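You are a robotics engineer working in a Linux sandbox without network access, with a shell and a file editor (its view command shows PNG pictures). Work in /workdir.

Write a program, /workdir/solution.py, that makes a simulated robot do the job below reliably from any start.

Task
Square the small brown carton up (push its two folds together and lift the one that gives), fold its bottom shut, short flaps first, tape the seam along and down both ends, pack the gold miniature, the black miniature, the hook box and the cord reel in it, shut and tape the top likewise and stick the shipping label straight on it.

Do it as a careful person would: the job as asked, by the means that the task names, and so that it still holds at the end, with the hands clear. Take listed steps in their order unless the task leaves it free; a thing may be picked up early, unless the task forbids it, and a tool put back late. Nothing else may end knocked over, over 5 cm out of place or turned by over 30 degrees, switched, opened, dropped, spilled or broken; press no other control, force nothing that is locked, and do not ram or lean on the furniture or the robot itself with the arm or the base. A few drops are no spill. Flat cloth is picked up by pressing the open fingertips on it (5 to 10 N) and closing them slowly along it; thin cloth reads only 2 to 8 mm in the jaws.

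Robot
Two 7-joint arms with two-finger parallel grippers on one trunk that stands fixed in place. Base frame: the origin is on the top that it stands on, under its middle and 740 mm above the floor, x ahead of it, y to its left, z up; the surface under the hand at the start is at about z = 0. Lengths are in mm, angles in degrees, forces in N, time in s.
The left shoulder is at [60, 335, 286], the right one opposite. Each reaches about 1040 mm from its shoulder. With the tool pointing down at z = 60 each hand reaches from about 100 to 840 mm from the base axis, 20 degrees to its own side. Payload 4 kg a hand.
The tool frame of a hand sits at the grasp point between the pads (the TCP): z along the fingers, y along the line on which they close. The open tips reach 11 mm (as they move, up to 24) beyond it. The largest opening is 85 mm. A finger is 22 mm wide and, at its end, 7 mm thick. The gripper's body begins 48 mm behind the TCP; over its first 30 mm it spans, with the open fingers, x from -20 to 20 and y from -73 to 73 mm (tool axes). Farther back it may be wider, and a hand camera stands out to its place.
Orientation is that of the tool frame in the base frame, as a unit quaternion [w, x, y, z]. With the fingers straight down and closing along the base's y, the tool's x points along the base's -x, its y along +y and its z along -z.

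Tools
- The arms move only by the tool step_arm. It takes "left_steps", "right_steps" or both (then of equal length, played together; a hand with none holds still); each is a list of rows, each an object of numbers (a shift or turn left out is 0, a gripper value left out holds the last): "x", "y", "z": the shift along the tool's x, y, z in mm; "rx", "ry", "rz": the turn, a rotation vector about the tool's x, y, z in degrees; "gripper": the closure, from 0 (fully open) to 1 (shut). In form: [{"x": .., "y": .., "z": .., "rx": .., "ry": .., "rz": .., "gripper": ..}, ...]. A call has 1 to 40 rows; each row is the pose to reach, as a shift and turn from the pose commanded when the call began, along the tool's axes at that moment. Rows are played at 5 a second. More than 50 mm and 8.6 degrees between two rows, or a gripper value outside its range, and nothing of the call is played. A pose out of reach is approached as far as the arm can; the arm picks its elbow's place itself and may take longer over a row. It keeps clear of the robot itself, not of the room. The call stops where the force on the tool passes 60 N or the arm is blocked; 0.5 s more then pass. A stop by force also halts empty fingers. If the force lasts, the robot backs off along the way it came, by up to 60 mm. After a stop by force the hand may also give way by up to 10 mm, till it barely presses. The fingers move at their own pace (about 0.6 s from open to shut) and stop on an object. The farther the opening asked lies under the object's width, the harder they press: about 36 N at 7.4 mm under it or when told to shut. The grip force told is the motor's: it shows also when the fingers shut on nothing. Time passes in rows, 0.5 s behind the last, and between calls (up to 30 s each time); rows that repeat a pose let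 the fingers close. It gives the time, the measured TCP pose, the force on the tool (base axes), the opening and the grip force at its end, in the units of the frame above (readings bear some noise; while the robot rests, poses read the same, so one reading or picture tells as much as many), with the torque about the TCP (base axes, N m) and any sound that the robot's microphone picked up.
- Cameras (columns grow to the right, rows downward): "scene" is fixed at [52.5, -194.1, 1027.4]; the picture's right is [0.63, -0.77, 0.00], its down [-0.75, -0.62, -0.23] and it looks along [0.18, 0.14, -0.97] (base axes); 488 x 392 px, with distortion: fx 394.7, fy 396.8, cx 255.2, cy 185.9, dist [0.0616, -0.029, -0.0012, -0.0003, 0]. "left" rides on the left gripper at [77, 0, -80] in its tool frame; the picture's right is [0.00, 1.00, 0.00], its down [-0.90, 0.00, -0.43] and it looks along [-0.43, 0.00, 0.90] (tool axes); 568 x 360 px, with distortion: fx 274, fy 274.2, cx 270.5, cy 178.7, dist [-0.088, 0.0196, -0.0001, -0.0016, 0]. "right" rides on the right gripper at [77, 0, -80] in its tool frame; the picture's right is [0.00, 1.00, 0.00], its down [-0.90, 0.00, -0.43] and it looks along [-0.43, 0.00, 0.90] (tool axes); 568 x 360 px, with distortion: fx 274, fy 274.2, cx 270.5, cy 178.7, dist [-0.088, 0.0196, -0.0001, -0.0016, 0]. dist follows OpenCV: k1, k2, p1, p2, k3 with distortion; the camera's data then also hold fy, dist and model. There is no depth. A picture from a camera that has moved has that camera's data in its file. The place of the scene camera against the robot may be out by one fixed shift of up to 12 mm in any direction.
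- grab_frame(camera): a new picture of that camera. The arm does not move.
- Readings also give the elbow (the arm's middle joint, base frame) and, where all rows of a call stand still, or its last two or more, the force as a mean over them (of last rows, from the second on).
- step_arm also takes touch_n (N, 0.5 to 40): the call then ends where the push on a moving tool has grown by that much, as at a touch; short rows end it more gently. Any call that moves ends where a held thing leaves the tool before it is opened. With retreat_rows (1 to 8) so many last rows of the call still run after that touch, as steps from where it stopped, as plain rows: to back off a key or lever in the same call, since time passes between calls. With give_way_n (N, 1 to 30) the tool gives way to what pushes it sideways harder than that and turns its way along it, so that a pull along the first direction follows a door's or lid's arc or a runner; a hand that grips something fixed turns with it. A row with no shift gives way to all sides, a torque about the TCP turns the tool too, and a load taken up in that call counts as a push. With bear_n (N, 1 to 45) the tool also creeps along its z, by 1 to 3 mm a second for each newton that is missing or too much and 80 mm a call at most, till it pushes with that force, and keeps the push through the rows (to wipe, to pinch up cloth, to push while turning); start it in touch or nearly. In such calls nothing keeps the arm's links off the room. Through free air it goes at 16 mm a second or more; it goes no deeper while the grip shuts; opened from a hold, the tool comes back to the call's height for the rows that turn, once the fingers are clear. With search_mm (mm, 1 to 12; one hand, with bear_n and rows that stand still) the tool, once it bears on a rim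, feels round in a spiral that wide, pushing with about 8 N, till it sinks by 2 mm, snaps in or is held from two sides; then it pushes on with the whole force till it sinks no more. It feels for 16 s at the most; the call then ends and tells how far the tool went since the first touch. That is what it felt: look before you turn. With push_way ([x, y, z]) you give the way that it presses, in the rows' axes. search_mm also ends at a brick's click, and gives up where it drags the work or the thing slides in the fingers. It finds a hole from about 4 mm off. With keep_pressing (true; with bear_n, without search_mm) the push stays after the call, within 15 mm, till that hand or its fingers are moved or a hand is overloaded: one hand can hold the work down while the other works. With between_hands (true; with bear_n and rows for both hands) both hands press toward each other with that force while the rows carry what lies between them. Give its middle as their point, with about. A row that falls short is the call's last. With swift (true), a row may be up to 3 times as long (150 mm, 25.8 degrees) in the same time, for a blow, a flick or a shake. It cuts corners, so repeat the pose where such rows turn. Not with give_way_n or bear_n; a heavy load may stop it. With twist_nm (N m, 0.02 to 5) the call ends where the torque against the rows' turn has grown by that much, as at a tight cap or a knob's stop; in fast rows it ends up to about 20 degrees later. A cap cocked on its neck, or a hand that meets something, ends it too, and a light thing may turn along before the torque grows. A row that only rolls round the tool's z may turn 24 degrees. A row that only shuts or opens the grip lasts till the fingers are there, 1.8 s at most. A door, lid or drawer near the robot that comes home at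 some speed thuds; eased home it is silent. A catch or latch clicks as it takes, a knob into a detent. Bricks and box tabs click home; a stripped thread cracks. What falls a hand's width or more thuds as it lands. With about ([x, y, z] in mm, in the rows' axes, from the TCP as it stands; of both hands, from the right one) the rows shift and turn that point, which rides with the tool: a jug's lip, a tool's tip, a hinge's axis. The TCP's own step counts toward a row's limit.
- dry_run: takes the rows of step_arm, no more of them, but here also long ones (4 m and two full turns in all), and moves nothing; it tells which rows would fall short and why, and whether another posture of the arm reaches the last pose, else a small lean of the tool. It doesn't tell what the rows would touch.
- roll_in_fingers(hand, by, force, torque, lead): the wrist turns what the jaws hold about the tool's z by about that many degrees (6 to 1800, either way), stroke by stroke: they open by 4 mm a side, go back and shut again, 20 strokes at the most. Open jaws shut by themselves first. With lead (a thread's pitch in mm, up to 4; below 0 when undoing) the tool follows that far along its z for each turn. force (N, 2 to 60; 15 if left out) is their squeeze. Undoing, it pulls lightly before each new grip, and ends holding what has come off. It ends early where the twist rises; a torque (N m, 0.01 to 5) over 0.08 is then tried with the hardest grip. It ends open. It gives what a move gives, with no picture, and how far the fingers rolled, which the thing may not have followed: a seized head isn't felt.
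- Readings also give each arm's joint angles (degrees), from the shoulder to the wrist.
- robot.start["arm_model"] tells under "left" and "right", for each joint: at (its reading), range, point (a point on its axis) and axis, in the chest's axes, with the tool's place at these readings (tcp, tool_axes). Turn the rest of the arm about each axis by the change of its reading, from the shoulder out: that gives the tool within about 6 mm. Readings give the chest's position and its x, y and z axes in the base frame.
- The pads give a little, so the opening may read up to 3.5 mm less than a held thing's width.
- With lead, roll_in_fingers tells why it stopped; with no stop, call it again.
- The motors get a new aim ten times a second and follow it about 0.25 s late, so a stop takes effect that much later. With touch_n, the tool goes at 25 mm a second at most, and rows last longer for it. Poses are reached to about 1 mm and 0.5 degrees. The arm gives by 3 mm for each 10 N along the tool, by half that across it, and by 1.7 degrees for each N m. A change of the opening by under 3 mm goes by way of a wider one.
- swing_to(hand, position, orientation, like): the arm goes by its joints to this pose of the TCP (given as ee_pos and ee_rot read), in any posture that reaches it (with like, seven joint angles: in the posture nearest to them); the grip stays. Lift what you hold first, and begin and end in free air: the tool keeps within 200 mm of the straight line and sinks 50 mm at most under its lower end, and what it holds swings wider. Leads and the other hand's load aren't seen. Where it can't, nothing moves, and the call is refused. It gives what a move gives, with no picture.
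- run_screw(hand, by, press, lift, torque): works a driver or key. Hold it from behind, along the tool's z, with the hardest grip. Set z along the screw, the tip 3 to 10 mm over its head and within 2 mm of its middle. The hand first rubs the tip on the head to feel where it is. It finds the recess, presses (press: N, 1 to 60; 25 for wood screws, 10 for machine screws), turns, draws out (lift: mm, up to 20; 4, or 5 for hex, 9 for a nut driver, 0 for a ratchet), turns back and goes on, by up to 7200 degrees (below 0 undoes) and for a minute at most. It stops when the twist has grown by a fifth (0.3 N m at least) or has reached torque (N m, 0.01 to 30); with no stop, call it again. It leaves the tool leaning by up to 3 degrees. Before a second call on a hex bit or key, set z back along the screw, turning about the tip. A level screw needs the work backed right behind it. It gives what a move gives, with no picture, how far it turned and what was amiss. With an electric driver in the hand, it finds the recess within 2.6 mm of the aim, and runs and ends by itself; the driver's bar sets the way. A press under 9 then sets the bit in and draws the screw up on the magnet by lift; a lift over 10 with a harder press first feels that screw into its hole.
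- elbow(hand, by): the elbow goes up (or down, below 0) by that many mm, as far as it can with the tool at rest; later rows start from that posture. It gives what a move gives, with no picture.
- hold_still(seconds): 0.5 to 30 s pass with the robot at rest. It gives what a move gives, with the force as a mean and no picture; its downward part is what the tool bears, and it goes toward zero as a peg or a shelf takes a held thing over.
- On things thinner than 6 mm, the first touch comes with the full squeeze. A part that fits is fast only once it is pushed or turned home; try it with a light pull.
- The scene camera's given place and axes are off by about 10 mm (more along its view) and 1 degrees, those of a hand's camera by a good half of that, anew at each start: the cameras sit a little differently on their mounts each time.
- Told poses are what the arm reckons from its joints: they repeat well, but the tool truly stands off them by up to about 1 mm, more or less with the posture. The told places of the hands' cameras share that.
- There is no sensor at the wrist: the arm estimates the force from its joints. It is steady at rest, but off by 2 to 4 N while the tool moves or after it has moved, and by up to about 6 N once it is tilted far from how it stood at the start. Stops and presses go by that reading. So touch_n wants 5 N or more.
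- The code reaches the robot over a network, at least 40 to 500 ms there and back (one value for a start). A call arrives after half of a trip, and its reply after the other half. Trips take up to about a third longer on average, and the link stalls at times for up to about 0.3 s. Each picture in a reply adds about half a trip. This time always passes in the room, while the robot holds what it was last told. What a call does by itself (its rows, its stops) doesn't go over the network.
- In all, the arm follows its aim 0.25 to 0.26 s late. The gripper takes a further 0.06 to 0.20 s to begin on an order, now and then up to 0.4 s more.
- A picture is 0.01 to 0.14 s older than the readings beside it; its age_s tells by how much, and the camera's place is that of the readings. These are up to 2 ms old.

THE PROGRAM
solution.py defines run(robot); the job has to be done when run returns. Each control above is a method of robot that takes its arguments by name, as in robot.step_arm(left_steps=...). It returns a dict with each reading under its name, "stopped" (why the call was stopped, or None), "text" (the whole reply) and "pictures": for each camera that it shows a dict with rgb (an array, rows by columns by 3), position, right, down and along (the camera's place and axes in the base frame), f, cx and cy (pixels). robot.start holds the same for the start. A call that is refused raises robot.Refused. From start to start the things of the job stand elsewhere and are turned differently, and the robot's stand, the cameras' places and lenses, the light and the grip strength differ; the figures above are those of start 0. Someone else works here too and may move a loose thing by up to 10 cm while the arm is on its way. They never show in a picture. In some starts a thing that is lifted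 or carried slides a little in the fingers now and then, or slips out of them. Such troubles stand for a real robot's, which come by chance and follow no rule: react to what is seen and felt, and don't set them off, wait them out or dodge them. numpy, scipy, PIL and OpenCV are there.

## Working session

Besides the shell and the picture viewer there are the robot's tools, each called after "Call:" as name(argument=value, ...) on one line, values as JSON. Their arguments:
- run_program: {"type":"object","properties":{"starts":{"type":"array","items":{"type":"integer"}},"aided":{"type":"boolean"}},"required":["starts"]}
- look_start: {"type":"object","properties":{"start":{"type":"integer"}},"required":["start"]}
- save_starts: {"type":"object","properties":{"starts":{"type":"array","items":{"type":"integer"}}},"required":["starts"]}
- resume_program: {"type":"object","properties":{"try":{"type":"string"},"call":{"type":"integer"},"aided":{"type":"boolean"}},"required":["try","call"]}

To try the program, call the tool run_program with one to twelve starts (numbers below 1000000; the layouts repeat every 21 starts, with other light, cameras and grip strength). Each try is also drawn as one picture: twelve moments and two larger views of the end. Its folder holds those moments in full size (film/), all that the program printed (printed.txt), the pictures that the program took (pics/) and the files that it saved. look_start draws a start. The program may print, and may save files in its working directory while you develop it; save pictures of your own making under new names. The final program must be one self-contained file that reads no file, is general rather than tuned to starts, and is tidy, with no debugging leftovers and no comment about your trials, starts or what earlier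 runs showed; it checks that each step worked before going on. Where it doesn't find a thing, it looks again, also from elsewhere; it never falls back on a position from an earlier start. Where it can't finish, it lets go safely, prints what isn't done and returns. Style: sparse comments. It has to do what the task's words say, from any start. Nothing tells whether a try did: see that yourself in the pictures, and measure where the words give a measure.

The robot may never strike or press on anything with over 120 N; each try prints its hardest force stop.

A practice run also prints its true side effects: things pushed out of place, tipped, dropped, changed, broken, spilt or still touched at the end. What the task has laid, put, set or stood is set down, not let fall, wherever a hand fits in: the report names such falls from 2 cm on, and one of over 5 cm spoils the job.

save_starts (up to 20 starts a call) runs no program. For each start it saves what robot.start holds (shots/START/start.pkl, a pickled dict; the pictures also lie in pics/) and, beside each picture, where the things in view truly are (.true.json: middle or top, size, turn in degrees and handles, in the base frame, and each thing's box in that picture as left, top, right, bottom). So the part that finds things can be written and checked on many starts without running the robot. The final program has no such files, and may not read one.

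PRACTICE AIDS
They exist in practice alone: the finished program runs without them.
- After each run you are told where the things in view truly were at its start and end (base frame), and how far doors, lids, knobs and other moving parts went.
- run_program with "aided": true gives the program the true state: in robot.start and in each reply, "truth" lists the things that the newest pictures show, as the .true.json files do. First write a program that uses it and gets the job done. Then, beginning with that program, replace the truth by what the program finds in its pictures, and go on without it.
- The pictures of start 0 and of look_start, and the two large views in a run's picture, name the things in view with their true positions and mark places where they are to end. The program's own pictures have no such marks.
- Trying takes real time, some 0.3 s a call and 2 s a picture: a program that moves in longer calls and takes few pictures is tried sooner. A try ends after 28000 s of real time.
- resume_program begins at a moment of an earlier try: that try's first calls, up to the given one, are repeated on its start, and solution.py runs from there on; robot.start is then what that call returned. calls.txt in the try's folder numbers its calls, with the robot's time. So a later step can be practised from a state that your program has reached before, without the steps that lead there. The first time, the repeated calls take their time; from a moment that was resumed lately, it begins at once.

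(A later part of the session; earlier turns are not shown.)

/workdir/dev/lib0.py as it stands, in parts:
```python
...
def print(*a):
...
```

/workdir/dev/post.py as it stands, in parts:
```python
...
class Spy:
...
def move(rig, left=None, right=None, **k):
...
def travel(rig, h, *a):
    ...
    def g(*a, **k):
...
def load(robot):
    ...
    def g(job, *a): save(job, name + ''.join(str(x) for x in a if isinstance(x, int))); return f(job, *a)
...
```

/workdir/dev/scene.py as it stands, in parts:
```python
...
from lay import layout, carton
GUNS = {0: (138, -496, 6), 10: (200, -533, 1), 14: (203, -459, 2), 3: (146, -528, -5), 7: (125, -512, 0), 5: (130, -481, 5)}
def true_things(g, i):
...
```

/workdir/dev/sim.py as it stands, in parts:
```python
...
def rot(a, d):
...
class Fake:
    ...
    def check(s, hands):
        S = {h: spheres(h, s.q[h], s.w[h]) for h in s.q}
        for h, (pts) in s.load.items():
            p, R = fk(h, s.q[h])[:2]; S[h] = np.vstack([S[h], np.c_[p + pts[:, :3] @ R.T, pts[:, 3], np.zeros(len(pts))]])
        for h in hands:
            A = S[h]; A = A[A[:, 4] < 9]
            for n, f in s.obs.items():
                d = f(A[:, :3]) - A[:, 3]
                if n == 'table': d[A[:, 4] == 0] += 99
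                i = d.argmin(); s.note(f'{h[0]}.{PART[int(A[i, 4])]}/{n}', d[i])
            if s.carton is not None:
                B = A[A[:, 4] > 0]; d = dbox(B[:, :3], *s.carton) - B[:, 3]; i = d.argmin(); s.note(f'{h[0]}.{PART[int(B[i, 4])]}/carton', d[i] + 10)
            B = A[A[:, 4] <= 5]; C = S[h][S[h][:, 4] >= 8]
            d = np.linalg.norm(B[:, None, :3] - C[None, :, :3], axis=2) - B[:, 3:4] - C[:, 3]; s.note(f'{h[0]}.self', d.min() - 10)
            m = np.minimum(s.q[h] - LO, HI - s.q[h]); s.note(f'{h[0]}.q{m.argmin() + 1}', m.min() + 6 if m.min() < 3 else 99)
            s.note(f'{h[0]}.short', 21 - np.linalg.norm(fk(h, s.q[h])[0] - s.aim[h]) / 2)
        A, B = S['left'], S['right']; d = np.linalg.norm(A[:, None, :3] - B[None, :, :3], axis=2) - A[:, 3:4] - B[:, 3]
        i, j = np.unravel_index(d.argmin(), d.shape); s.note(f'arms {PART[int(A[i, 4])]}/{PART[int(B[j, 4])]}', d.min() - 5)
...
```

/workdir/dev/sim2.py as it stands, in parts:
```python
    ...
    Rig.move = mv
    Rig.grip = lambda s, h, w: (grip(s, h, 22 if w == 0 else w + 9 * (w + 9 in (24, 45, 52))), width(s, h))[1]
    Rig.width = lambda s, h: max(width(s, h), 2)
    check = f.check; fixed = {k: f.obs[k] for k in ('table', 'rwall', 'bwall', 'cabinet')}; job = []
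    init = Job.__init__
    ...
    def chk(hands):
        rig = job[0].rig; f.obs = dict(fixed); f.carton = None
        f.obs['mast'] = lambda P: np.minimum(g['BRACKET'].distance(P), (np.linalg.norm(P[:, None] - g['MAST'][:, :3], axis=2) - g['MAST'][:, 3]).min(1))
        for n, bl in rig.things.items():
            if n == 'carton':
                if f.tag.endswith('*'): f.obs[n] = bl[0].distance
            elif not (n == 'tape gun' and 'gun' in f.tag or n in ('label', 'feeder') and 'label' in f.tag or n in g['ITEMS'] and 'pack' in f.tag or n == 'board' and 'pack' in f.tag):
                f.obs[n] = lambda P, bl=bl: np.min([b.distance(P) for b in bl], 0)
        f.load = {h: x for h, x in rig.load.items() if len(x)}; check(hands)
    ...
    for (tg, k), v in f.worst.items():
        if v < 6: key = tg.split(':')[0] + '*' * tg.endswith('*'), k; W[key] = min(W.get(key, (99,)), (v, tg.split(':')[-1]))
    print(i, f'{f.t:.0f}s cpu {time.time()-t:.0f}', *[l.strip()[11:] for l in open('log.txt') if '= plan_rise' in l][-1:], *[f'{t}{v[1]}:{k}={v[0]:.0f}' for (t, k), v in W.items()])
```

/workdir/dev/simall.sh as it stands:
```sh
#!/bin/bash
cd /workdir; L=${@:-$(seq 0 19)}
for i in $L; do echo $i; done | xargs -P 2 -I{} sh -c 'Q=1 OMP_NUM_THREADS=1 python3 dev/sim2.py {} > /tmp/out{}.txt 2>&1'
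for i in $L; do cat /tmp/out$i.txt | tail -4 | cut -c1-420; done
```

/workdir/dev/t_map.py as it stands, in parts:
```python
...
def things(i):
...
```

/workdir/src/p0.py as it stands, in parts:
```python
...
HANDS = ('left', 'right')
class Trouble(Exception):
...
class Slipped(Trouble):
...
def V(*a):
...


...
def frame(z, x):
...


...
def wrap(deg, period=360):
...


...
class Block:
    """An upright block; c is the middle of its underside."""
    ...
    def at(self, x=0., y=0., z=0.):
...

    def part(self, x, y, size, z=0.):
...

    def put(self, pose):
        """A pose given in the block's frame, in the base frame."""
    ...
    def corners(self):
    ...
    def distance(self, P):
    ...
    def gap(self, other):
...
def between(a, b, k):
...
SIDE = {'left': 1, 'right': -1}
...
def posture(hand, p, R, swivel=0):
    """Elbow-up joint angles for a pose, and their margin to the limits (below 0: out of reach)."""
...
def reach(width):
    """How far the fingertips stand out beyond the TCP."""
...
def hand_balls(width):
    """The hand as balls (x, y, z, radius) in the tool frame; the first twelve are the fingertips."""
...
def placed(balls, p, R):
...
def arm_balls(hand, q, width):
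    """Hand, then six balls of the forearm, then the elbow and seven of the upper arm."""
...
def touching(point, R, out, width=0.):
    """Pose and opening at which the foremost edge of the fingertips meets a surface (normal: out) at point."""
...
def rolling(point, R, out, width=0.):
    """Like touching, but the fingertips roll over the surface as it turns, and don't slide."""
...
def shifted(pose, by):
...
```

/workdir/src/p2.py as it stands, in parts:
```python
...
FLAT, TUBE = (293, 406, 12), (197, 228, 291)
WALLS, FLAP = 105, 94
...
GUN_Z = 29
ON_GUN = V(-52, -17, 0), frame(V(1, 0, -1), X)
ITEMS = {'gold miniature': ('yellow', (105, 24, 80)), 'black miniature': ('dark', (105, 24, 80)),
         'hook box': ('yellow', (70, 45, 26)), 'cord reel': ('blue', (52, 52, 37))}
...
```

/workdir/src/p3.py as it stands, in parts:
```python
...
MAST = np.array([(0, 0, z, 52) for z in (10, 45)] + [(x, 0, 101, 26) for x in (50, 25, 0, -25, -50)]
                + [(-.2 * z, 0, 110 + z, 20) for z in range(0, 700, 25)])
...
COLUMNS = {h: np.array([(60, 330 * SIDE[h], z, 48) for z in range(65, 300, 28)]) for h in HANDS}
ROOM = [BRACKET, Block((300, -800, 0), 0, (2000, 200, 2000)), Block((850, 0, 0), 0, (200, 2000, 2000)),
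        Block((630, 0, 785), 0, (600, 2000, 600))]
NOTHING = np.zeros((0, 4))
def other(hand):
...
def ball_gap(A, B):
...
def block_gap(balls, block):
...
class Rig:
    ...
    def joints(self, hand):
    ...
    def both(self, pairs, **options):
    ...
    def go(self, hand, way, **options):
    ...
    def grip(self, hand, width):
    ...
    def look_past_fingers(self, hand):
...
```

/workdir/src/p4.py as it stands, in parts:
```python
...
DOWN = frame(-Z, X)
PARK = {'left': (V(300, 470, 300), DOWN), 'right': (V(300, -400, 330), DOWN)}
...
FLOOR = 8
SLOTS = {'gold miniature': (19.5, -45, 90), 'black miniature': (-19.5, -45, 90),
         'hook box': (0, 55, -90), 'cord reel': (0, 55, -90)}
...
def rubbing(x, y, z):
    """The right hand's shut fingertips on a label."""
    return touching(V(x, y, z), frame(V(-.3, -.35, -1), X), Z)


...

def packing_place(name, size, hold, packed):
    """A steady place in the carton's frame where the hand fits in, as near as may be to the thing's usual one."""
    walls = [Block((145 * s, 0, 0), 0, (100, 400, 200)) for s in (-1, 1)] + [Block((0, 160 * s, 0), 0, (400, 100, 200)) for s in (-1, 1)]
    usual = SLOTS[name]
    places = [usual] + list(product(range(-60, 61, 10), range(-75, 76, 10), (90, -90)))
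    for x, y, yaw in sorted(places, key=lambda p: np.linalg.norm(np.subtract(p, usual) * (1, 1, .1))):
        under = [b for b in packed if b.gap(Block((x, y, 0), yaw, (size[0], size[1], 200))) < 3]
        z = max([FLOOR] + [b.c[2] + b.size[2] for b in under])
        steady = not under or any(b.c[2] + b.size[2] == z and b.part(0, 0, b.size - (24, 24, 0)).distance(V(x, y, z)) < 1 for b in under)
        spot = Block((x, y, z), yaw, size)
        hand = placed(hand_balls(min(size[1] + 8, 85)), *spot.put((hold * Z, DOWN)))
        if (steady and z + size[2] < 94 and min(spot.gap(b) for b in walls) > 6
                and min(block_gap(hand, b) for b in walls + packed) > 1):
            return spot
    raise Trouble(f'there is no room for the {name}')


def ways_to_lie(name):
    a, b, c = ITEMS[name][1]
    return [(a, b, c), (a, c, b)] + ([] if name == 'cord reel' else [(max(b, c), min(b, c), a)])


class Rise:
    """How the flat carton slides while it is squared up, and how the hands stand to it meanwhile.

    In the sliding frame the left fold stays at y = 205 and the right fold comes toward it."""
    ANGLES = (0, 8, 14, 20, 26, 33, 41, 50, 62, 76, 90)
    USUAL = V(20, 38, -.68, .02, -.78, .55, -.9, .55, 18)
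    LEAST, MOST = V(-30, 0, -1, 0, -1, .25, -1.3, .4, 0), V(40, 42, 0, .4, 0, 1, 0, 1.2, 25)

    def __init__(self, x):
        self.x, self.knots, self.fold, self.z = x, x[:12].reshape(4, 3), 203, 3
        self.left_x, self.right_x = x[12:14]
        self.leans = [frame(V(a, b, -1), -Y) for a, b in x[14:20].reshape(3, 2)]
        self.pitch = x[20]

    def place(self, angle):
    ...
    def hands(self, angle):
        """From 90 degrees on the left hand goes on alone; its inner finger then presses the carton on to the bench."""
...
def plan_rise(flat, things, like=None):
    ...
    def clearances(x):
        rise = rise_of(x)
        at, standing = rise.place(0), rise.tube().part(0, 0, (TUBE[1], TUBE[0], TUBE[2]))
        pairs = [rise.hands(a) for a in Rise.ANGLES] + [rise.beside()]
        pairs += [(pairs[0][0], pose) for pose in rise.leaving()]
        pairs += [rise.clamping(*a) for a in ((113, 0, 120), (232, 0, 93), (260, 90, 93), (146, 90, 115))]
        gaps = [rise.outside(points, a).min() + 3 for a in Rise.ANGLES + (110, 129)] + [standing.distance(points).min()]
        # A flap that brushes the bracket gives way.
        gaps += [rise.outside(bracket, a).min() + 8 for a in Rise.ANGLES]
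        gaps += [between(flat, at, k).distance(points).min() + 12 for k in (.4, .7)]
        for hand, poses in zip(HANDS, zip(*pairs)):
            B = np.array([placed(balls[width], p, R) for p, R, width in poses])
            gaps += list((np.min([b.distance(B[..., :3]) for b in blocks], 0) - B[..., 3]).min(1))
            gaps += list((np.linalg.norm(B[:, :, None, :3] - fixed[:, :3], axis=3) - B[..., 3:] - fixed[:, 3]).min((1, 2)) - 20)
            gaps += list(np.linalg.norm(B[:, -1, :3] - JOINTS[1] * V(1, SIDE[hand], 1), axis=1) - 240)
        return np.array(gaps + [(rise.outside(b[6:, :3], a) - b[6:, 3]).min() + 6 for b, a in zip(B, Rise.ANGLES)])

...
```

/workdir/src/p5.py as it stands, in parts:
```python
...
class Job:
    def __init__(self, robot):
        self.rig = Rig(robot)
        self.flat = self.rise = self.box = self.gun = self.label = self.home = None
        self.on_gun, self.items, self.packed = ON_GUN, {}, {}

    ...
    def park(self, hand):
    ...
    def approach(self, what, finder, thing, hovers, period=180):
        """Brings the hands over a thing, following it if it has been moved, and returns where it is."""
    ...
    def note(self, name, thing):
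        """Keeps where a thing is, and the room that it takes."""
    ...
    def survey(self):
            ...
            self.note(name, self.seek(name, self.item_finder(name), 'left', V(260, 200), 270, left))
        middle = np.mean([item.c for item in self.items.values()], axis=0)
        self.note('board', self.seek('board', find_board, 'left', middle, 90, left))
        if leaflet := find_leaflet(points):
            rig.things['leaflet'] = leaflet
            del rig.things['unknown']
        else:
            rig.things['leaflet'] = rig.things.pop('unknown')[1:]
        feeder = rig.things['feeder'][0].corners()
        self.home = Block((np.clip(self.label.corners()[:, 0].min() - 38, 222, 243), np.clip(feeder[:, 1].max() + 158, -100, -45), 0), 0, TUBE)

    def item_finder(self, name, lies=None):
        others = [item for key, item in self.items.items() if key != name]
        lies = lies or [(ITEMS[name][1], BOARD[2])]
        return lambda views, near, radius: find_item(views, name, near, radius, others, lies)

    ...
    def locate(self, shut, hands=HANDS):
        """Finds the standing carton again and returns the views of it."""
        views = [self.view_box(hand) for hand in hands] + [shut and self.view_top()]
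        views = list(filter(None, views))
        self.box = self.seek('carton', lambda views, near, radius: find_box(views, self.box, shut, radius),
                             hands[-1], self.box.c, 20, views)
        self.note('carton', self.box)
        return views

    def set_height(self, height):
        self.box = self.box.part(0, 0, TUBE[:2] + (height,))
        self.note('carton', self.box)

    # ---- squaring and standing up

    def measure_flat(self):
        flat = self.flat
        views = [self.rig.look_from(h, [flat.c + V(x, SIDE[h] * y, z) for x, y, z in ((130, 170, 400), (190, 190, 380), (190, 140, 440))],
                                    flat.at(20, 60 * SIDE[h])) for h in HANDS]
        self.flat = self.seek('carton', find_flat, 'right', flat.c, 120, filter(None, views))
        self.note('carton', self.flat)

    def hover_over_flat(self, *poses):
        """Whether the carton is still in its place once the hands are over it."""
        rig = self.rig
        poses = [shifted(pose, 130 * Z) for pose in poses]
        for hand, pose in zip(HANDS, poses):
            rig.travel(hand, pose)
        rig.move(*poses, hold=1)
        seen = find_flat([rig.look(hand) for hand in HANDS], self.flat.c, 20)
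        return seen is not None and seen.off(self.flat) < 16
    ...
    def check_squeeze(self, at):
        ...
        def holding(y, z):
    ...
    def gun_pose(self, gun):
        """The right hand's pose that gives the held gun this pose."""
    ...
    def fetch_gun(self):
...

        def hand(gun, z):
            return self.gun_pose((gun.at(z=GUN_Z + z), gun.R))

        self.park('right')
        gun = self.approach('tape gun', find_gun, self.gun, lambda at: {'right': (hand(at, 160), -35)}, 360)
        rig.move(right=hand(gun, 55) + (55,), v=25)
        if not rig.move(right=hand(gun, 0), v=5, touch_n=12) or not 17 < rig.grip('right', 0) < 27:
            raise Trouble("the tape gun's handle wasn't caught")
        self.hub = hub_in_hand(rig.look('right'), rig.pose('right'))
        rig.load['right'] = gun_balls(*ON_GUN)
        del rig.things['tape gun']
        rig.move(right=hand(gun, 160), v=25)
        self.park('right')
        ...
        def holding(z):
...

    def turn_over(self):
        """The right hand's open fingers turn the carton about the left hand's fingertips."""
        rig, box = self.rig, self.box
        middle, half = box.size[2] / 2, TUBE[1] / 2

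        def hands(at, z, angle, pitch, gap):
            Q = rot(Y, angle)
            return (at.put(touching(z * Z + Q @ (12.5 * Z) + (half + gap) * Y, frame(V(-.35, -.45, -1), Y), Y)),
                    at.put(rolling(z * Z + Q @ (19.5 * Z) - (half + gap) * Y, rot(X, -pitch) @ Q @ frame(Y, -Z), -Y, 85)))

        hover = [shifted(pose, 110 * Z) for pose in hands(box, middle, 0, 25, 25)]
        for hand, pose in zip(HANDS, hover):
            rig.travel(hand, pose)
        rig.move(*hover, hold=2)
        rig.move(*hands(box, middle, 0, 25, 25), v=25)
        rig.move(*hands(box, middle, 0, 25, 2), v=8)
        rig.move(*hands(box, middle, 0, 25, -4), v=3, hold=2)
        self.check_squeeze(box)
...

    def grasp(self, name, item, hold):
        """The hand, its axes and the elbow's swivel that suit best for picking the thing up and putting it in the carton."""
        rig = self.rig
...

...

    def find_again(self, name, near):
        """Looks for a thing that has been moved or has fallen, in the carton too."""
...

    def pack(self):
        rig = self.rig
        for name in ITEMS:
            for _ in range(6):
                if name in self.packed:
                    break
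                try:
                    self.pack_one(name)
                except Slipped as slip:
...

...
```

View /workdir/m0.png

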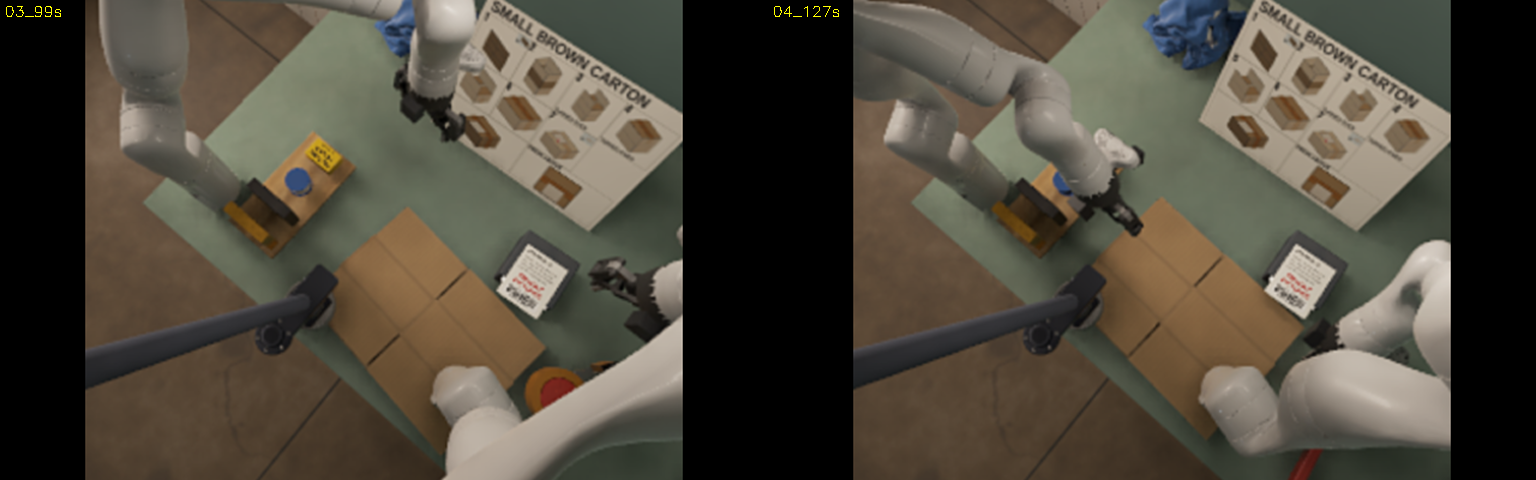

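```bash
cd /workdir; cp -r src /tmp/src_v1; python3 - <<'E'
def rep(f,*pairs):
    s=open(f).read()
    for a,b in pairs:
        assert s.count(a)==1,(f,a,s.count(a)); s=s.replace(a,b)
    open(f,'w').write(s)
rep('src/p4.py',
('''    ANGLES = (0, 8, 14, 20, 26, 33, 41, 50, 62, 76, 90)
''','''    ANGLES = (0, 8, 14, 20, 26, 33, 41, 50, 62, 76, 90)
    SWEEP = np.r_[0, 10:27:2, 30:51:4, 56:91:7, 110, 129]
'''),
("for a in Rise.ANGLES + (110, 129)]","for a in Rise.SWEEP]"),
("frame(V(-.3, -.35, -1), X), Z)","frame(V(-.3, -.5, -1), X), Z)"))
s=open('src/p4.py').read()
a=s.index("def packing_place("); b=s.index("def ways_to_lie(")
s=s[:a]+'''def holding(size, tilt):
    """The hand's pose on a thing, in the thing's frame."""
    width, height = size[1:]
    return (height - 8 if height > 60 else reach(width) + 3 + abs(tilt) / 8) * Z, rot(Y, tilt) @ DOWN


def packing_place(name, size, tilt, packed):
    """A steady place in the carton's frame, near the thing's usual one, and the tilt at which the hand fits in there."""
    walls = [Block((145 * s, 0, 0), 0, (100, 400, 200)) for s in (-1, 1)] + [Block((0, 160 * s, 0), 0, (400, 100, 200)) for s in (-1, 1)]
    usual = SLOTS[name]
    spots = [usual[:2]] + list(product(range(-60, 61, 10), range(-75, 76, 10)))
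    places = [(x, y, yaw, lean) for (x, y), yaw, lean in product(spots, (90, -90), {tilt, tilt / 2, 0})]
    for x, y, yaw, lean in sorted(places, key=lambda p: np.linalg.norm(np.subtract(p, (*usual, tilt)) * (1, 1, .02, size[2] / 25))):
        under = [b for b in packed if b.gap(Block((x, y, 0), yaw, (size[0], size[1], 200))) < 3]
        z = max([FLOOR] + [b.c[2] + b.size[2] for b in under])
        steady = not under or any(b.c[2] + b.size[2] == z and b.part(0, 0, b.size - (24, 24, 0)).distance(V(x, y, z)) < 1 for b in under)
        spot = Block((x, y, z), yaw, size)
        hand = placed(hand_balls(min(size[1] + 8, 85)), *spot.put(holding(size, lean)))
        if (steady and z + size[2] < 94 and min(spot.gap(b) for b in walls) > 6
                and min(block_gap(hand, b) for b in walls + packed) > 1):
            return spot, lean
    raise Trouble(f'there is no room for the {name}')


'''+s[b:]
open('src/p4.py','w').write(s)

s=open('src/p5.py').read()
a=s.index("    def grasp(self"); b=s.index("    def find_again(")
s=s[:a]+'''    def grasp(self, name, failed):
        """The best way to pick the thing up: hand, the thing turned to suit it, the hand's tilt and the elbow's swivel."""
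        rig, item = self.rig, self.items[name]
        length, width, height = item.size
        ways = [Block(item.c, item.yaw + turn, item.size) for turn in range(0, 360, 30 if length == width else 180)]
        ways += [Block(item.c, item.yaw + turn, (width, length, height)) for turn in (90, 270) if width < length < 72]
        blocks = [b for key, thing in rig.things.items() for b in thing if key not in (name, 'board')] + ROOM
        options = []
        for hand, way, tilt, swivel in product(HANDS, ways, (0, -20, 20), (0, -20, 20)):
            p, R = way.put(holding(way.size, tilt))
            (q, margin), (_, above) = (posture(hand, p - back * R[:, 2], R, swivel) for back in (0, 120))
            if min(margin, above) > 5 and all(np.abs(q - old).max() > 15 for old in failed):
                A, rest = arm_balls(hand, q, 85), arm_balls(other(hand), posture(other(hand), *PARK[other(hand)])[0], 85)
                near = arm_balls(hand, q, min(way.size[1] + 22, 85))
                room = min([block_gap(near, b) for b in blocks] + [ball_gap(A, np.vstack([rest, COLUMNS[other(hand)]])) - 40,
                           ball_gap(A, MAST) - 20, ball_gap(A[:-14], np.vstack([A[-7:], COLUMNS[hand]])) - 25])
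                effort = (.2 * abs(q[6] - rig.joints(hand)[6]) + abs(swivel) - 20 * SIDE[hand] + abs(tilt) * (2 + height / 40)
                          + 2 * (way.size[1] - width))
                options += [(8 * min(room, 15) + 4 * min(margin, above, 15) - effort, q, hand, way, tilt, swivel)] * bool(room > 0)
        if not options:
            raise Trouble(f'neither hand can get at the {name}')
        return max(options, key=lambda o: o[0])[1:]

    def pick(self, name, failed):
        """Lifts the thing; returns the hand, the thing as that holds it and the hand's tilt."""
        rig = self.rig
        q, hand, item, tilt, swivel = self.grasp(name, failed)
        width, known = item.size[1], self.items[name]

        def above(back):
            p, R = item.put(holding(item.size, tilt))
            return p - back * R[:, 2], R

        self.park(other(hand))
        rig.travel(hand, above(120), swivel)
        seen = self.item_finder(name, [(known.size, known.c[2])])([rig.look_past_fingers(hand)], known.c, 12)
        if not seen or np.linalg.norm(seen.c - known.c) > 12:
            raise Slipped(f"the {name} isn't where it was")
        item = Block(seen.c, item.yaw + wrap(seen.yaw - known.yaw, 180) * (item.size[0] != width), item.size)
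        failed.append(q)
        try:
            rig.go(hand, above(40) + (min(width + 22, 85),), v=25, hold=1)
            caught = rig.go(hand, above(0), v=5, touch_n=10) and abs(rig.grip(hand, width - 9) - width + 1) <= 4
        except Trouble:
            caught = False
        if not caught:
            rig.grip(hand, min(width + 22, 85))
            rig.go(hand, above(120))
            raise Slipped(f"the {name} wasn't caught")
        failed.pop()
        del rig.things[name]
        p, R = above(0)
        rig.load[hand] = np.array([(*(item.at(x, 0, width / 2) - p) @ R, width * .6) for x in np.linspace(-.5, .5, 5) * abs(item.size[0] - width)])
        rig.go(hand, [(p + 15 * Z, R), above(120)], v=30)
        return hand, item, tilt

    def pack_one(self, name, failed):
        rig = self.rig
        hand, item, tilt = self.pick(name, failed)
        width = item.size[1]
        spot, lean = packing_place(name, item.size, tilt, list(self.packed.values()))
        p, R = self.box.put(spot.put((holding(item.size, tilt)[0], holding(item.size, lean)[1])))
        rig.travel(hand, (p + (WALLS + FLAP + 40 - spot.c[2]) * Z, R))
        rig.go(hand, (p + (22 + abs(tilt - lean)) * Z, R), v=25)
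        rig.go(hand, (p - 1.5 * Z, R), v=3, touch_n=8)
        if rig.width(hand) < width - 5:
            raise Slipped(f'the {name} slipped out of the {hand} hand')
        rig.load[hand] = NOTHING
        rig.grip(hand, min(width + 8, 85))
        rig.go(hand, [(p + 45 * Z, R), (self.box.at(spot.c[0] / 2, spot.c[1], 260), R)], v=25)
        self.packed[name] = spot
        del self.items[name]

'''+s[b:]
open('src/p5.py','w').write(s)
rep('src/p5.py',
('''        for name in ITEMS:
            for _ in range(6):''','''        for name in ITEMS:
            failed = []
            for _ in range(6):'''),
("self.pack_one(name)","self.pack_one(name, failed)"),
('''        self.flat = self.rise = self.box = self.gun = self.label = self.home = None
''','''        self.flat = self.rise = self.box = self.gun = self.label = None
'''),
('''        feeder = rig.things['feeder'][0].corners()
        self.home = Block((np.clip(self.label.corners()[:, 0].min() - 38, 222, 243), np.clip(feeder[:, 1].max() + 158, -100, -45), 0), 0, TUBE)
''','''
    def work_place(self, upright):
        """Upside down, the carton stands aslant, which gives the right arm room to turn it over."""
        y = np.clip(self.rig.things['feeder'][0].corners()[:, 1].max() + 158, -100, -45)
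        if upright:
            return Block((np.clip(self.label.corners()[:, 0].min() - 38, 222, 243), y, 0), 0, self.box.size)
        return Block((255, y, 0), 12, self.box.size)
'''),
('''        self.note('carton', self.box)

        def on_flaps(at, z, width):
            return [at.put((V(95 * s, 0, z), frame(-Z, -s * Y), width)) for s in (1, -1)]

        for hand, pose in zip(HANDS, on_flaps(self.box, 345, 68)):
            rig.travel(hand, pose)
        rig.move(*on_flaps(self.box, 345, 68), hold=1)
        rig.move(*on_flaps(self.box, 280, 68), v=20)
        rig.move(*on_flaps(self.box, 280, 0), hold=3)
        if min(rig.width(h) for h in HANDS) < 1:
            raise Trouble("the carton's flaps weren't caught")
        way = [between(self.box, self.home, k) for k in np.linspace(0, 1, 15)]
        rig.both([on_flaps(at, 295, 0) for at in way] + [on_flaps(self.home, 280, 0)], v=10, hold=2)
        rig.move(*on_flaps(self.home, 280, 42), hold=2)
        rig.move(*on_flaps(self.home, 345, 42), v=25)
        self.box = self.home
        self.note('carton', self.box)
        self.locate(False)
''','''        self.note('carton', self.box)
        self.carry(self.work_place(False))

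    def carry(self, goal):
        """Takes the open carton by its long flaps and sets it down at goal."""
        rig, box = self.rig, self.box

        def on_flaps(at, z, width):
            return [at.put((V(95 * s, 0, box.size[2] - 11 + z), frame(-Z, -s * Y), width)) for s in (1, -1)]

        for hand, pose in zip(HANDS, on_flaps(box, 65, 68)):
            rig.travel(hand, pose)
        rig.move(*on_flaps(box, 65, 68), hold=1)
        rig.move(*on_flaps(box, 0, 68), v=20)
        rig.move(*on_flaps(box, 0, 0), hold=3)
        if min(rig.width(h) for h in HANDS) < 1:
            raise Trouble("the carton's flaps weren't caught")
        rig.both([on_flaps(between(box, goal, k), 15, 0) for k in np.linspace(0, 1, 15)] + [on_flaps(goal, 0, 0)], v=10, hold=2)
        rig.move(*on_flaps(goal, 0, 42), hold=2)
        rig.move(*on_flaps(goal, 65, 42), v=25)
        self.box = goal
        self.note('carton', self.box)
        self.locate(False)
'''))
s=open('src/p5.py').read()
a=s.index("        hover = [shifted(pose, 110 * Z) for pose in hands("); b=s.index("    def grasp(self")
s=s[:a]+'''        hover = [shifted(pose, 110 * Z) for pose in hands(middle, 0, 35, 25)]
        for hand, pose in zip(HANDS, hover):
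            rig.travel(hand, pose)
        rig.move(*hover, hold=2)
        rig.move(*hands(middle, 0, 35, 25), v=25)
        rig.move(*hands(middle, 0, 35, 2), v=8)
        rig.move(*hands(middle, 0, 35, -4), v=3, hold=2)
        self.check_squeeze(box)
        way = [hands(middle + (175 - middle) * k, 0, 35 * (1 - k), -4) for k in np.linspace(0, 1, 9)[1:]]
        way += [hands(175, angle, 0, -4) for angle in range(6, 181, 6)]
        way += [hands(175 + (middle - 167) * k, 180, 33 * k, -4) for k in np.linspace(0, 1, 9)[1:]]
        rig.both(way, hold=1)
        self.check_squeeze(box)
        rig.move(*hands(middle - 1, 180, 33, -4), v=3, hold=2)
        left, right = hands(middle, 180, 33, 15)
        rig.move(left, right, v=4)
        rig.move(shifted(left, 170 * Z), shifted(right, box.R @ V(20, -40, 90)), v=25)
        self.set_height(WALLS + FLAP)
        self.carry(self.work_place(True))

'''+s[b:]
open('src/p5.py','w').write(s)
rep('src/p5.py',
('''        def hands(at, z, angle, pitch, gap):
            Q = rot(Y, angle)
            return (at.put(touching(''','''        def hands(z, angle, pitch, gap):
            Q = rot(Y, angle)
            return (box.put(touching('''),
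("                    at.put(rolling(z * Z + Q @ (19.5","                    box.put(rolling(z * Z + Q @ (19.5"),
('''        def hand(gun, z):
            return self.gun_pose((gun.at(z=GUN_Z + z), gun.R))

        self.park('right')
        gun = self.approach('tape gun', find_gun, self.gun, lambda at: {'right': (hand(at, 160), -35)}, 360)
''','''        def hand(gun, z):
            return self.gun_pose((gun.at(z=GUN_Z + z), gun.R))

        def within_reach(gun):
            """The gun as the shutting fingers will turn it, if the wrist has to keep farther from the shoulder."""
            turned = [Block(gun.at(*ON_GUN[0]) - rot(Z, gun.yaw + turn) @ ON_GUN[0], gun.yaw + turn, gun.size) for turn in range(0, 25, 3)]
            return max(turned, key=lambda at: min([posture('right', *hand(at, z), -35)[1] for z in (0, 40, 160)] + [4]))

        self.park('right')
        gun = self.approach('tape gun', find_gun, self.gun, lambda at: {'right': (hand(within_reach(at), 160), -35)}, 360)
        gun = self.gun = within_reach(gun)
'''))
s=open('dev/sim.py').read()
s=s.replace("m.min() + 6 if m.min() < 3 else 99","m.min() if m.min() < 6 else 99")
open('dev/sim.py','w').write(s)
s=open('dev/sim2.py').read()
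s=s.replace("    check = f.check;","""    if os.environ.get('SKIP'):
        def stand(s): s.box = B((0, 0, 0), 0, g['TUBE']); s.box = s.work_place(False); s.note('carton', s.box); s.locate(False)
        Job.square = lambda s: 0; Job.stand = stand
    check = f.check;""").replace("in (24, 45, 52)","in (24, 45, 52, 70)").replace("and 'pack' in f.tag or n == 'board' and 'pack' in f.tag","and ('pack' in f.tag or 'pick' in f.tag) or n == 'board' and ('pack' in f.tag or 'pick' in f.tag)")
s=s.replace("        if v < 6: key","        if v < (4 if '.q' in k else 6) and k != 'arms camera/knuckle': key")
open('dev/sim2.py','w').write(s)
s=open('dev/scene.py').read()
s=s.replace("GUNS = {","GUNS = {1: (182, -507, 0), 6: (212, -526, -2), ")
open('dev/scene.py','w').write(s)
E
python3 dev/build.py dev; time SKIP=1 bash dev/simall.sh
```

```text
TROUBLE a place is out of reach of the right hand
0 192s cpu 4 fold_long_flaps1344:r.q6=-3 view_box*1134*:r.q6=-3
TROUBLE a place is out of reach of the right hand
1 187s cpu 3 fold_long_flaps1341:arms camera/upper=6 fold_long_flaps1344:r.q6=-3 view_box*1134*:r.q6=-3
TROUBLE a place is out of reach of the right hand
2 189s cpu 3 fold_long_flaps1344:r.q6=-3 view_box*1134*:r.q6=-3
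TROUBLE a place is out of reach of the right hand
3 189s cpu 2 fold_long_flaps1341:arms camera/upper=4 fold_long_flaps1344:r.q6=-3 view_box*1134*:r.q6=-3
TROUBLE a place is out of reach of the right hand
4 188s cpu 3 fold_long_flaps1344:r.q6=-3 view_box*1134*:r.q6=-3
TROUBLE a place is out of reach of the right hand
5 188s cpu 3 fold_long_flaps1341:arms camera/upper=4 fold_long_flaps1344:r.q6=-3 view_box*1134*:r.q6=-3
TROUBLE a place is out of reach of the right hand
6 188s cpu 3 fold_long_flaps1341:arms camera/upper=4 fold_long_flaps1344:r.q6=-3 view_box*1134*:r.q6=-3
TROUBLE a place is out of reach of the right hand
7 192s cpu 3 fold_long_flaps1341:arms camera/upper=4 fold_long_flaps1344:r.q6=-3 view_box*1134*:r.q6=-3
TROUBLE a place is out of reach of the right hand
8 189s cpu 3 fold_long_flaps1341:arms camera/upper=4 fold_long_flaps1344:r.q6=-3 view_box*1134*:r.q6=-3
TROUBLE a place is out of reach of the right hand
9 188s cpu 3 fold_long_flaps1341:arms camera/upper=4 fold_long_flaps1344:r.q6=-3 view_box*1134*:r.q6=-3
TROUBLE a place is out of reach of the right hand
10 189s cpu 3 fold_long_flaps1341:arms camera/upper=4 fold_long_flaps1344:r.q6=-3 view_box*1134*:r.q6=-3
TROUBLE a place is out of reach of the right hand
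11 188s cpu 3 fold_long_flaps1341:arms camera/upper=4 fold_long_flaps1344:r.q6=-3 view_box*1134*:r.q6=-3 fetch_gun1367:r.q4=4
TROUBLE a place is out of reach of the right hand
12 189s cpu 3 fold_long_flaps1341:arms camera/upper=4 fold_long_flaps1344:r.q6=-3 view_box*1134*:r.q6=-3
TROUBLE a place is out of reach of the right hand
13 188s cpu 2 fold_long_flaps1341:arms camera/upper=4 fold_long_flaps1344:r.q6=-3 view_box*1134*:r.q6=-3
TROUBLE a place is out of reach of the right hand
14 185s cpu 2 fold_long_flaps*1334*:r.q6=3 fold_long_flaps1344:r.q6=-4 view_box*1134*:r.q6=-4
TROUBLE a place is out of reach of the right hand
15 192s cpu 3 fold_long_flaps1341:arms camera/upper=4 fold_long_flaps1344:r.q6=-3 view_box*1134*:r.q6=-3
TROUBLE a place is out of reach of the right hand
16 189s cpu 2 fold_long_flaps1341:arms camera/upper=4 fold_long_flaps1344:r.q6=-3 view_box*1134*:r.q6=-3
TROUBLE a place is out of reach of the right hand
17 190s cpu 4 fold_long_flaps1344:r.q6=-3 view_box*1134*:r.q6=-3
TROUBLE a place is out of reach of the right hand
18 190s cpu 4 fold_long_flaps1341:arms camera/upper=4 fold_long_flaps1344:r.q6=-3 view_box*1134*:r.q6=-3
TROUBLE a place is out of reach of the right hand
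19 192s cpu 3 fold_long_flaps1341:arms camera/upper=4 fold_long_flaps1344:r.q6=-3 view_box*1134*:r.q6=-3
real	0m38.278s
user	1m2.092s
sys	0m1.306s
```

```bash
cd /workdir; python3 - <<'E'
def rep(f,*pairs):
    s=open(f).read()
    for a,b in pairs:
        assert s.count(a)==1,(f,a,s.count(a)); s=s.replace(a,b)
    open(f,'w').write(s)
s=open('src/p5.py').read()
a=s.index("    def work_place(self"); b=s.index("    def item_finder(")
s=s[:a]+'''    def work_place(self):
        feeder = self.rig.things['feeder'][0].corners()
        x, y = np.clip(self.label.corners()[:, 0].min() - 38, 226, 243), np.clip(feeder[:, 1].max() + 158, -100, -45)
        return Block((x, y, 0), 0, self.box.size)

'''+s[b:]
open('src/p5.py','w').write(s)
rep('src/p5.py',
("self.carry(self.work_place(False))","self.carry(self.work_place())"),
("self.carry(self.work_place(True))","self.carry(self.work_place())"),
('''    def turn_over(self):
        """The right hand's open fingers turn the carton about the left hand's fingertips."""
        rig, box = self.rig, self.box
''','''    def set_aslant(self):
        """Moves the carton, between two fingertips, to where the right arm has room to turn it over."""
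        rig, box = self.rig, self.box
        goal = Block((262, self.work_place().c[1], 0), 18, box.size)

        def hands(at, z, gap):
            return [at.put(touching(V(0, s * (TUBE[1] / 2 + gap), z), frame(V(-.45, -.45 * s, -1), s * Y), s * Y)) for s in (1, -1)]

        for hand, pose in zip(HANDS, hands(box, 235, 25)):
            rig.travel(hand, pose)
        rig.move(*hands(box, 235, 25), hold=2)
        rig.move(*hands(box, 150, 22), v=25)
        rig.move(*hands(box, 150, 2), v=8)
        rig.move(*hands(box, 150, -4), v=3, hold=2)
        self.check_squeeze(box)
        rig.both([hands(between(box, goal, k), 158, -4) for k in np.linspace(0, 1, 9)] + [hands(goal, 149, -4)], v=6, hold=2)
        rig.move(*hands(goal, 149, 15), v=5)
        rig.move(*hands(goal, 235, 25), v=25)
        self.box = goal
        self.note('carton', goal)

    def turn_over(self):
        """The right hand's open fingers turn the carton about the left hand's fingertips."""
        self.set_aslant()
        rig, box = self.rig, self.box
'''))
s=open('dev/sim2.py').read()
s=s.replace("s.work_place(False)","s.work_place()")
open('dev/sim2.py','w').write(s)
E
python3 dev/build.py dev; time SKIP=1 bash dev/simall.sh | sed 's/ tape[0-9]*:r.q6=-1 park\*[0-9]*\*:r.q6=-1//'
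```

```text
0 919s cpu 17 fold_long_flaps1342:r.q6=4 view_box*1132*:r.q6=4 tape1440:r.q6=-0 park*1043*:r.q6=-0 turn_over1497:r.q6=2 turn_over1502:r.q7=2 carry*1276*:r.q7=2 carry*1276*:r.q6=2 pack_one1570:r.q4=4 tape1429:l.q4=2 tape*1431*:l.q4=2
1 925s cpu 16 fold_long_flaps1342:r.q6=4 view_box*1132*:r.q6=4 tape*1420*:r.q6=3 turn_over1497:r.q6=1 turn_over1502:r.q7=3 carry*1276*:r.q7=3 tape1429:l.q4=2 tape*1431*:l.q4=2
2 901s cpu 13 fold_long_flaps1342:r.q6=3 view_box*1132*:r.q6=3 tape1440:r.q6=-0 park*1043*:r.q6=-0 turn_over1497:r.q6=2 turn_over1502:r.q7=2 carry*1276*:r.q7=2 tape1429:l.q4=2 tape*1431*:l.q4=2
3 894s cpu 14 fold_long_flaps1342:r.q6=3 view_box*1132*:r.q6=3 turn_over1497:r.q6=1 turn_over1502:r.q7=3 carry*1276*:r.q7=3 pack_one1570:r.q4=3 tape1429:l.q4=3 tape*1431*:l.q4=3
4 898s cpu 13 fold_long_flaps1342:r.q6=2 view_box*1132*:r.q6=2 turn_over1497:r.q6=2 turn_over1502:r.q7=2 carry*1276*:r.q7=2 pack_one*1568*:l.finger/carton=4 tape1429:l.q4=1 tape*1431*:l.q4=1
5 887s cpu 14 fold_long_flaps1342:r.q6=2 view_box*1132*:r.q6=2 turn_over1497:r.q6=1 turn_over1502:r.q7=3 carry*1276*:r.q7=3 tape1429:l.q4=2 tape*1431*:l.q4=2
6 908s cpu 15 fold_long_flaps1342:r.q6=4 view_box*1132*:r.q6=4 turn_over1497:r.q6=1 turn_over1502:r.q7=3 carry*1276*:r.q7=3 tape1429:l.q4=3 tape*1431*:l.q4=3
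7 889s cpu 16 fold_long_flaps1342:r.q6=2 view_box*1132*:r.q6=2 turn_over1497:r.q6=1 turn_over1502:r.q7=3 carry*1276*:r.q7=3 tape1429:l.q4=2 tape*1431*:l.q4=2
8 898s cpu 14 fold_long_flaps1342:r.q6=2 view_box*1132*:r.q6=2 turn_over1497:r.q6=1 turn_over1502:r.q7=3 carry*1276*:r.q7=3 tape1429:l.q4=2 tape*1431*:l.q4=2
9 875s cpu 15 fold_long_flaps1342:r.q6=2 view_box*1132*:r.q6=2 turn_over1497:r.q6=1 turn_over1502:r.q7=3 carry*1276*:r.q7=3 tape1429:l.q4=2 tape*1431*:l.q4=2
10 921s cpu 14 fold_long_flaps1342:r.q6=4 view_box*1132*:r.q6=4 turn_over1497:r.q6=1 turn_over1502:r.q7=3 carry*1276*:r.q7=3 pack_one1570:r.q4=3 tape1429:l.q4=3 tape*1431*:l.q4=3
11 942s cpu 16 fold_long_flaps1342:r.q6=3 view_box*1132*:r.q6=3 fetch_gun1365:r.q4=4 turn_over1497:r.q6=1 turn_over1502:r.q7=3 carry*1276*:r.q7=3 tape1429:l.q4=3 tape*1431*:l.q4=3
12 898s cpu 13 fold_long_flaps1342:r.q6=2 view_box*1132*:r.q6=2 turn_over1497:r.q6=1 turn_over1502:r.q7=3 carry*1276*:r.q7=3 tape1429:l.q4=2 tape*1431*:l.q4=2
13 900s cpu 12 fold_long_flaps1342:r.q6=2 view_box*1132*:r.q6=2 turn_over1497:r.q6=1 turn_over1502:r.q7=3 carry*1276*:r.q7=3 tape1429:l.q4=2 tape*1431*:l.q4=2
14 899s cpu 13 fold_long_flaps1339:l.wrist/mast=-14 fold_long_flaps1342:r.q6=4 view_box*1132*:r.q6=4 tape1440:r.q6=2 park*1043*:r.q6=2 turn_over1501:l.q4=1 turn_over1502:r.q7=-4 carry*1276*:r.q7=-4 tape1429:l.q4=-2 tape*1431*:l.q4=-2
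15 895s cpu 15 fold_long_flaps1342:r.q6=3 view_box*1132*:r.q6=3 turn_over1497:r.q6=1 turn_over1502:r.q7=3 carry*1276*:r.q7=3 pack_one1570:r.q4=3 tape1429:l.q4=3 tape*1431*:l.q4=3
16 899s cpu 15 fold_long_flaps1342:r.q6=2 view_box*1132*:r.q6=2 turn_over1497:r.q6=1 turn_over1502:r.q7=3 carry*1276*:r.q7=3 tape1429:l.q4=2 tape*1431*:l.q4=2
17 887s cpu 16 fold_long_flaps1342:r.q6=4 view_box*1132*:r.q6=4 tape1440:r.q6=-0 park*1043*:r.q6=-0 turn_over1497:r.q6=2 turn_over1502:r.q7=2 carry*1276*:r.q7=2 tape1429:l.q4=2 tape*1431*:l.q4=2
18 879s cpu 12 fold_long_flaps1342:r.q6=2 view_box*1132*:r.q6=2 turn_over1497:r.q6=1 turn_over1502:r.q7=3 carry*1276*:r.q7=3 tape1429:l.q4=2 tape*1431*:l.q4=2
19 887s cpu 15 fold_long_flaps1342:r.q6=2 view_box*1132*:r.q6=2 turn_over1497:r.q6=1 turn_over1502:r.q7=3 carry*1276*:r.q7=3 tape1429:l.q4=2 tape*1431*:l.q4=2
real	2m33.029s
user	4m53.705s
sys	0m0.855s
```

```bash
cd /workdir; python3 - <<'E'
import pickle
s=pickle.load(open('/workdir/shots/0/start.pkl','rb'))
m=s['arm_model']['right']
print([j['range'] for j in (m['joints'] if 'joints' in m else m) ])
E
SKIP=1 python3 dev/sim2.py 14 | grep -A42 "fold_long_flaps" | grep "fold_long\|tape\|aslant\|turn_over\|carry" | cut -c1-150 | sed -n '1,12p;20,24p;38,70p'
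```

```text
 121.7 fold_long_flaps:1332* swing r[24,25,0,72,-11,107,-115]
 123.4 fold_long_flaps:1333  r[22,35,0,76,-14,105,-112]
 128.9 fold_long_flaps:1334  r[25,29,-2,98,-15,88,-111]
 131.0 fold_long_flaps:1336  l[75,8,0,92,10,77,-77]
 133.7 fold_long_flaps:1339  l[92,11,-12,106,34,53,-77] l.wrist/mast=5
 139.0 fold_long_flaps:1340  l[82,14,-6,115,38,35,-71] l.wrist/mast=11
 143.1 fold_long_flaps:1341  l[75,14,-4,119,38,28,-65] arms finger/finger=17 arms camera/knuckle=4
 145.0 fold_long_flaps:1342  r[16,24,1,80,-10,113,-105] r.q6=4 arms camera/knuckle=7
 191.1 tape:1420* swing r[-17,-8,-14,108,1,95,17]
 194.2 tape:1420* swing r[13,24,-24,67,-16,103,-26]
 197.3 tape:1420* swing r[42,55,-34,25,-34,112,-69] r.q6=5
 199.4 tape:1420* swing r[33,42,-40,47,-19,110,-69] r.q6=5
 229.9 tape:1432  l[52,3,0,124,-15,41,-132]
 232.0 tape:1433  l[52,5,0,126,-17,37,-130]
 239.1 tape:1436  r[-55,47,-40,106,-9,104,42]
 243.5 tape:1438  r[-54,51,-38,107,-7,98,43]
 247.0 tape:1439  r[-35,23,-40,106,-15,101,7]
 677.1 tape:1426  r[34,38,-20,74,-26,94,-45]
 681.4 tape:1428  r[27,32,-21,83,-28,93,-37]
 684.5 tape:1429  l[97,-22,-8,147,32,44,-81] l.q4=-2
 693.2 tape:1430  r[-25,30,-14,113,-18,96,39]
 694.1 tape:1430  r[-25,30,-14,113,-18,96,39]
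 697.5 tape:1431* swing l[52,4,0,125,-16,38,-130] l.q4=-2
 699.4 tape:1432  l[49,15,-4,133,-27,20,-119]
 701.5 tape:1433  l[47,18,-7,135,-30,16,-115]
 708.6 tape:1436  r[-38,52,-13,107,-10,95,62]
 713.0 tape:1438  r[-37,57,-12,107,-10,90,62] r.finger/label=16
 716.5 tape:1439  r[-13,27,-11,114,-17,88,22] r.finger/label=19
 719.0 tape:1440  r[-17,21,-9,109,-12,100,23] r.finger/label=12
 720.7 tape:1441  l[55,0,3,120,-14,47,-134]
14 899s cpu 13 fold_long_flaps1339:l.wrist/mast=-14 fold_long_flaps1342:r.q6=4 view_box*1132*:r.q6=4 tape1440:r.q6=2 park*1043*:r.q6=2 turn_over1501:lTraceback (most recent call last):
  File "<stdin>", line 4, in <module>
TypeError: string indices must be integers, not 'str'
```

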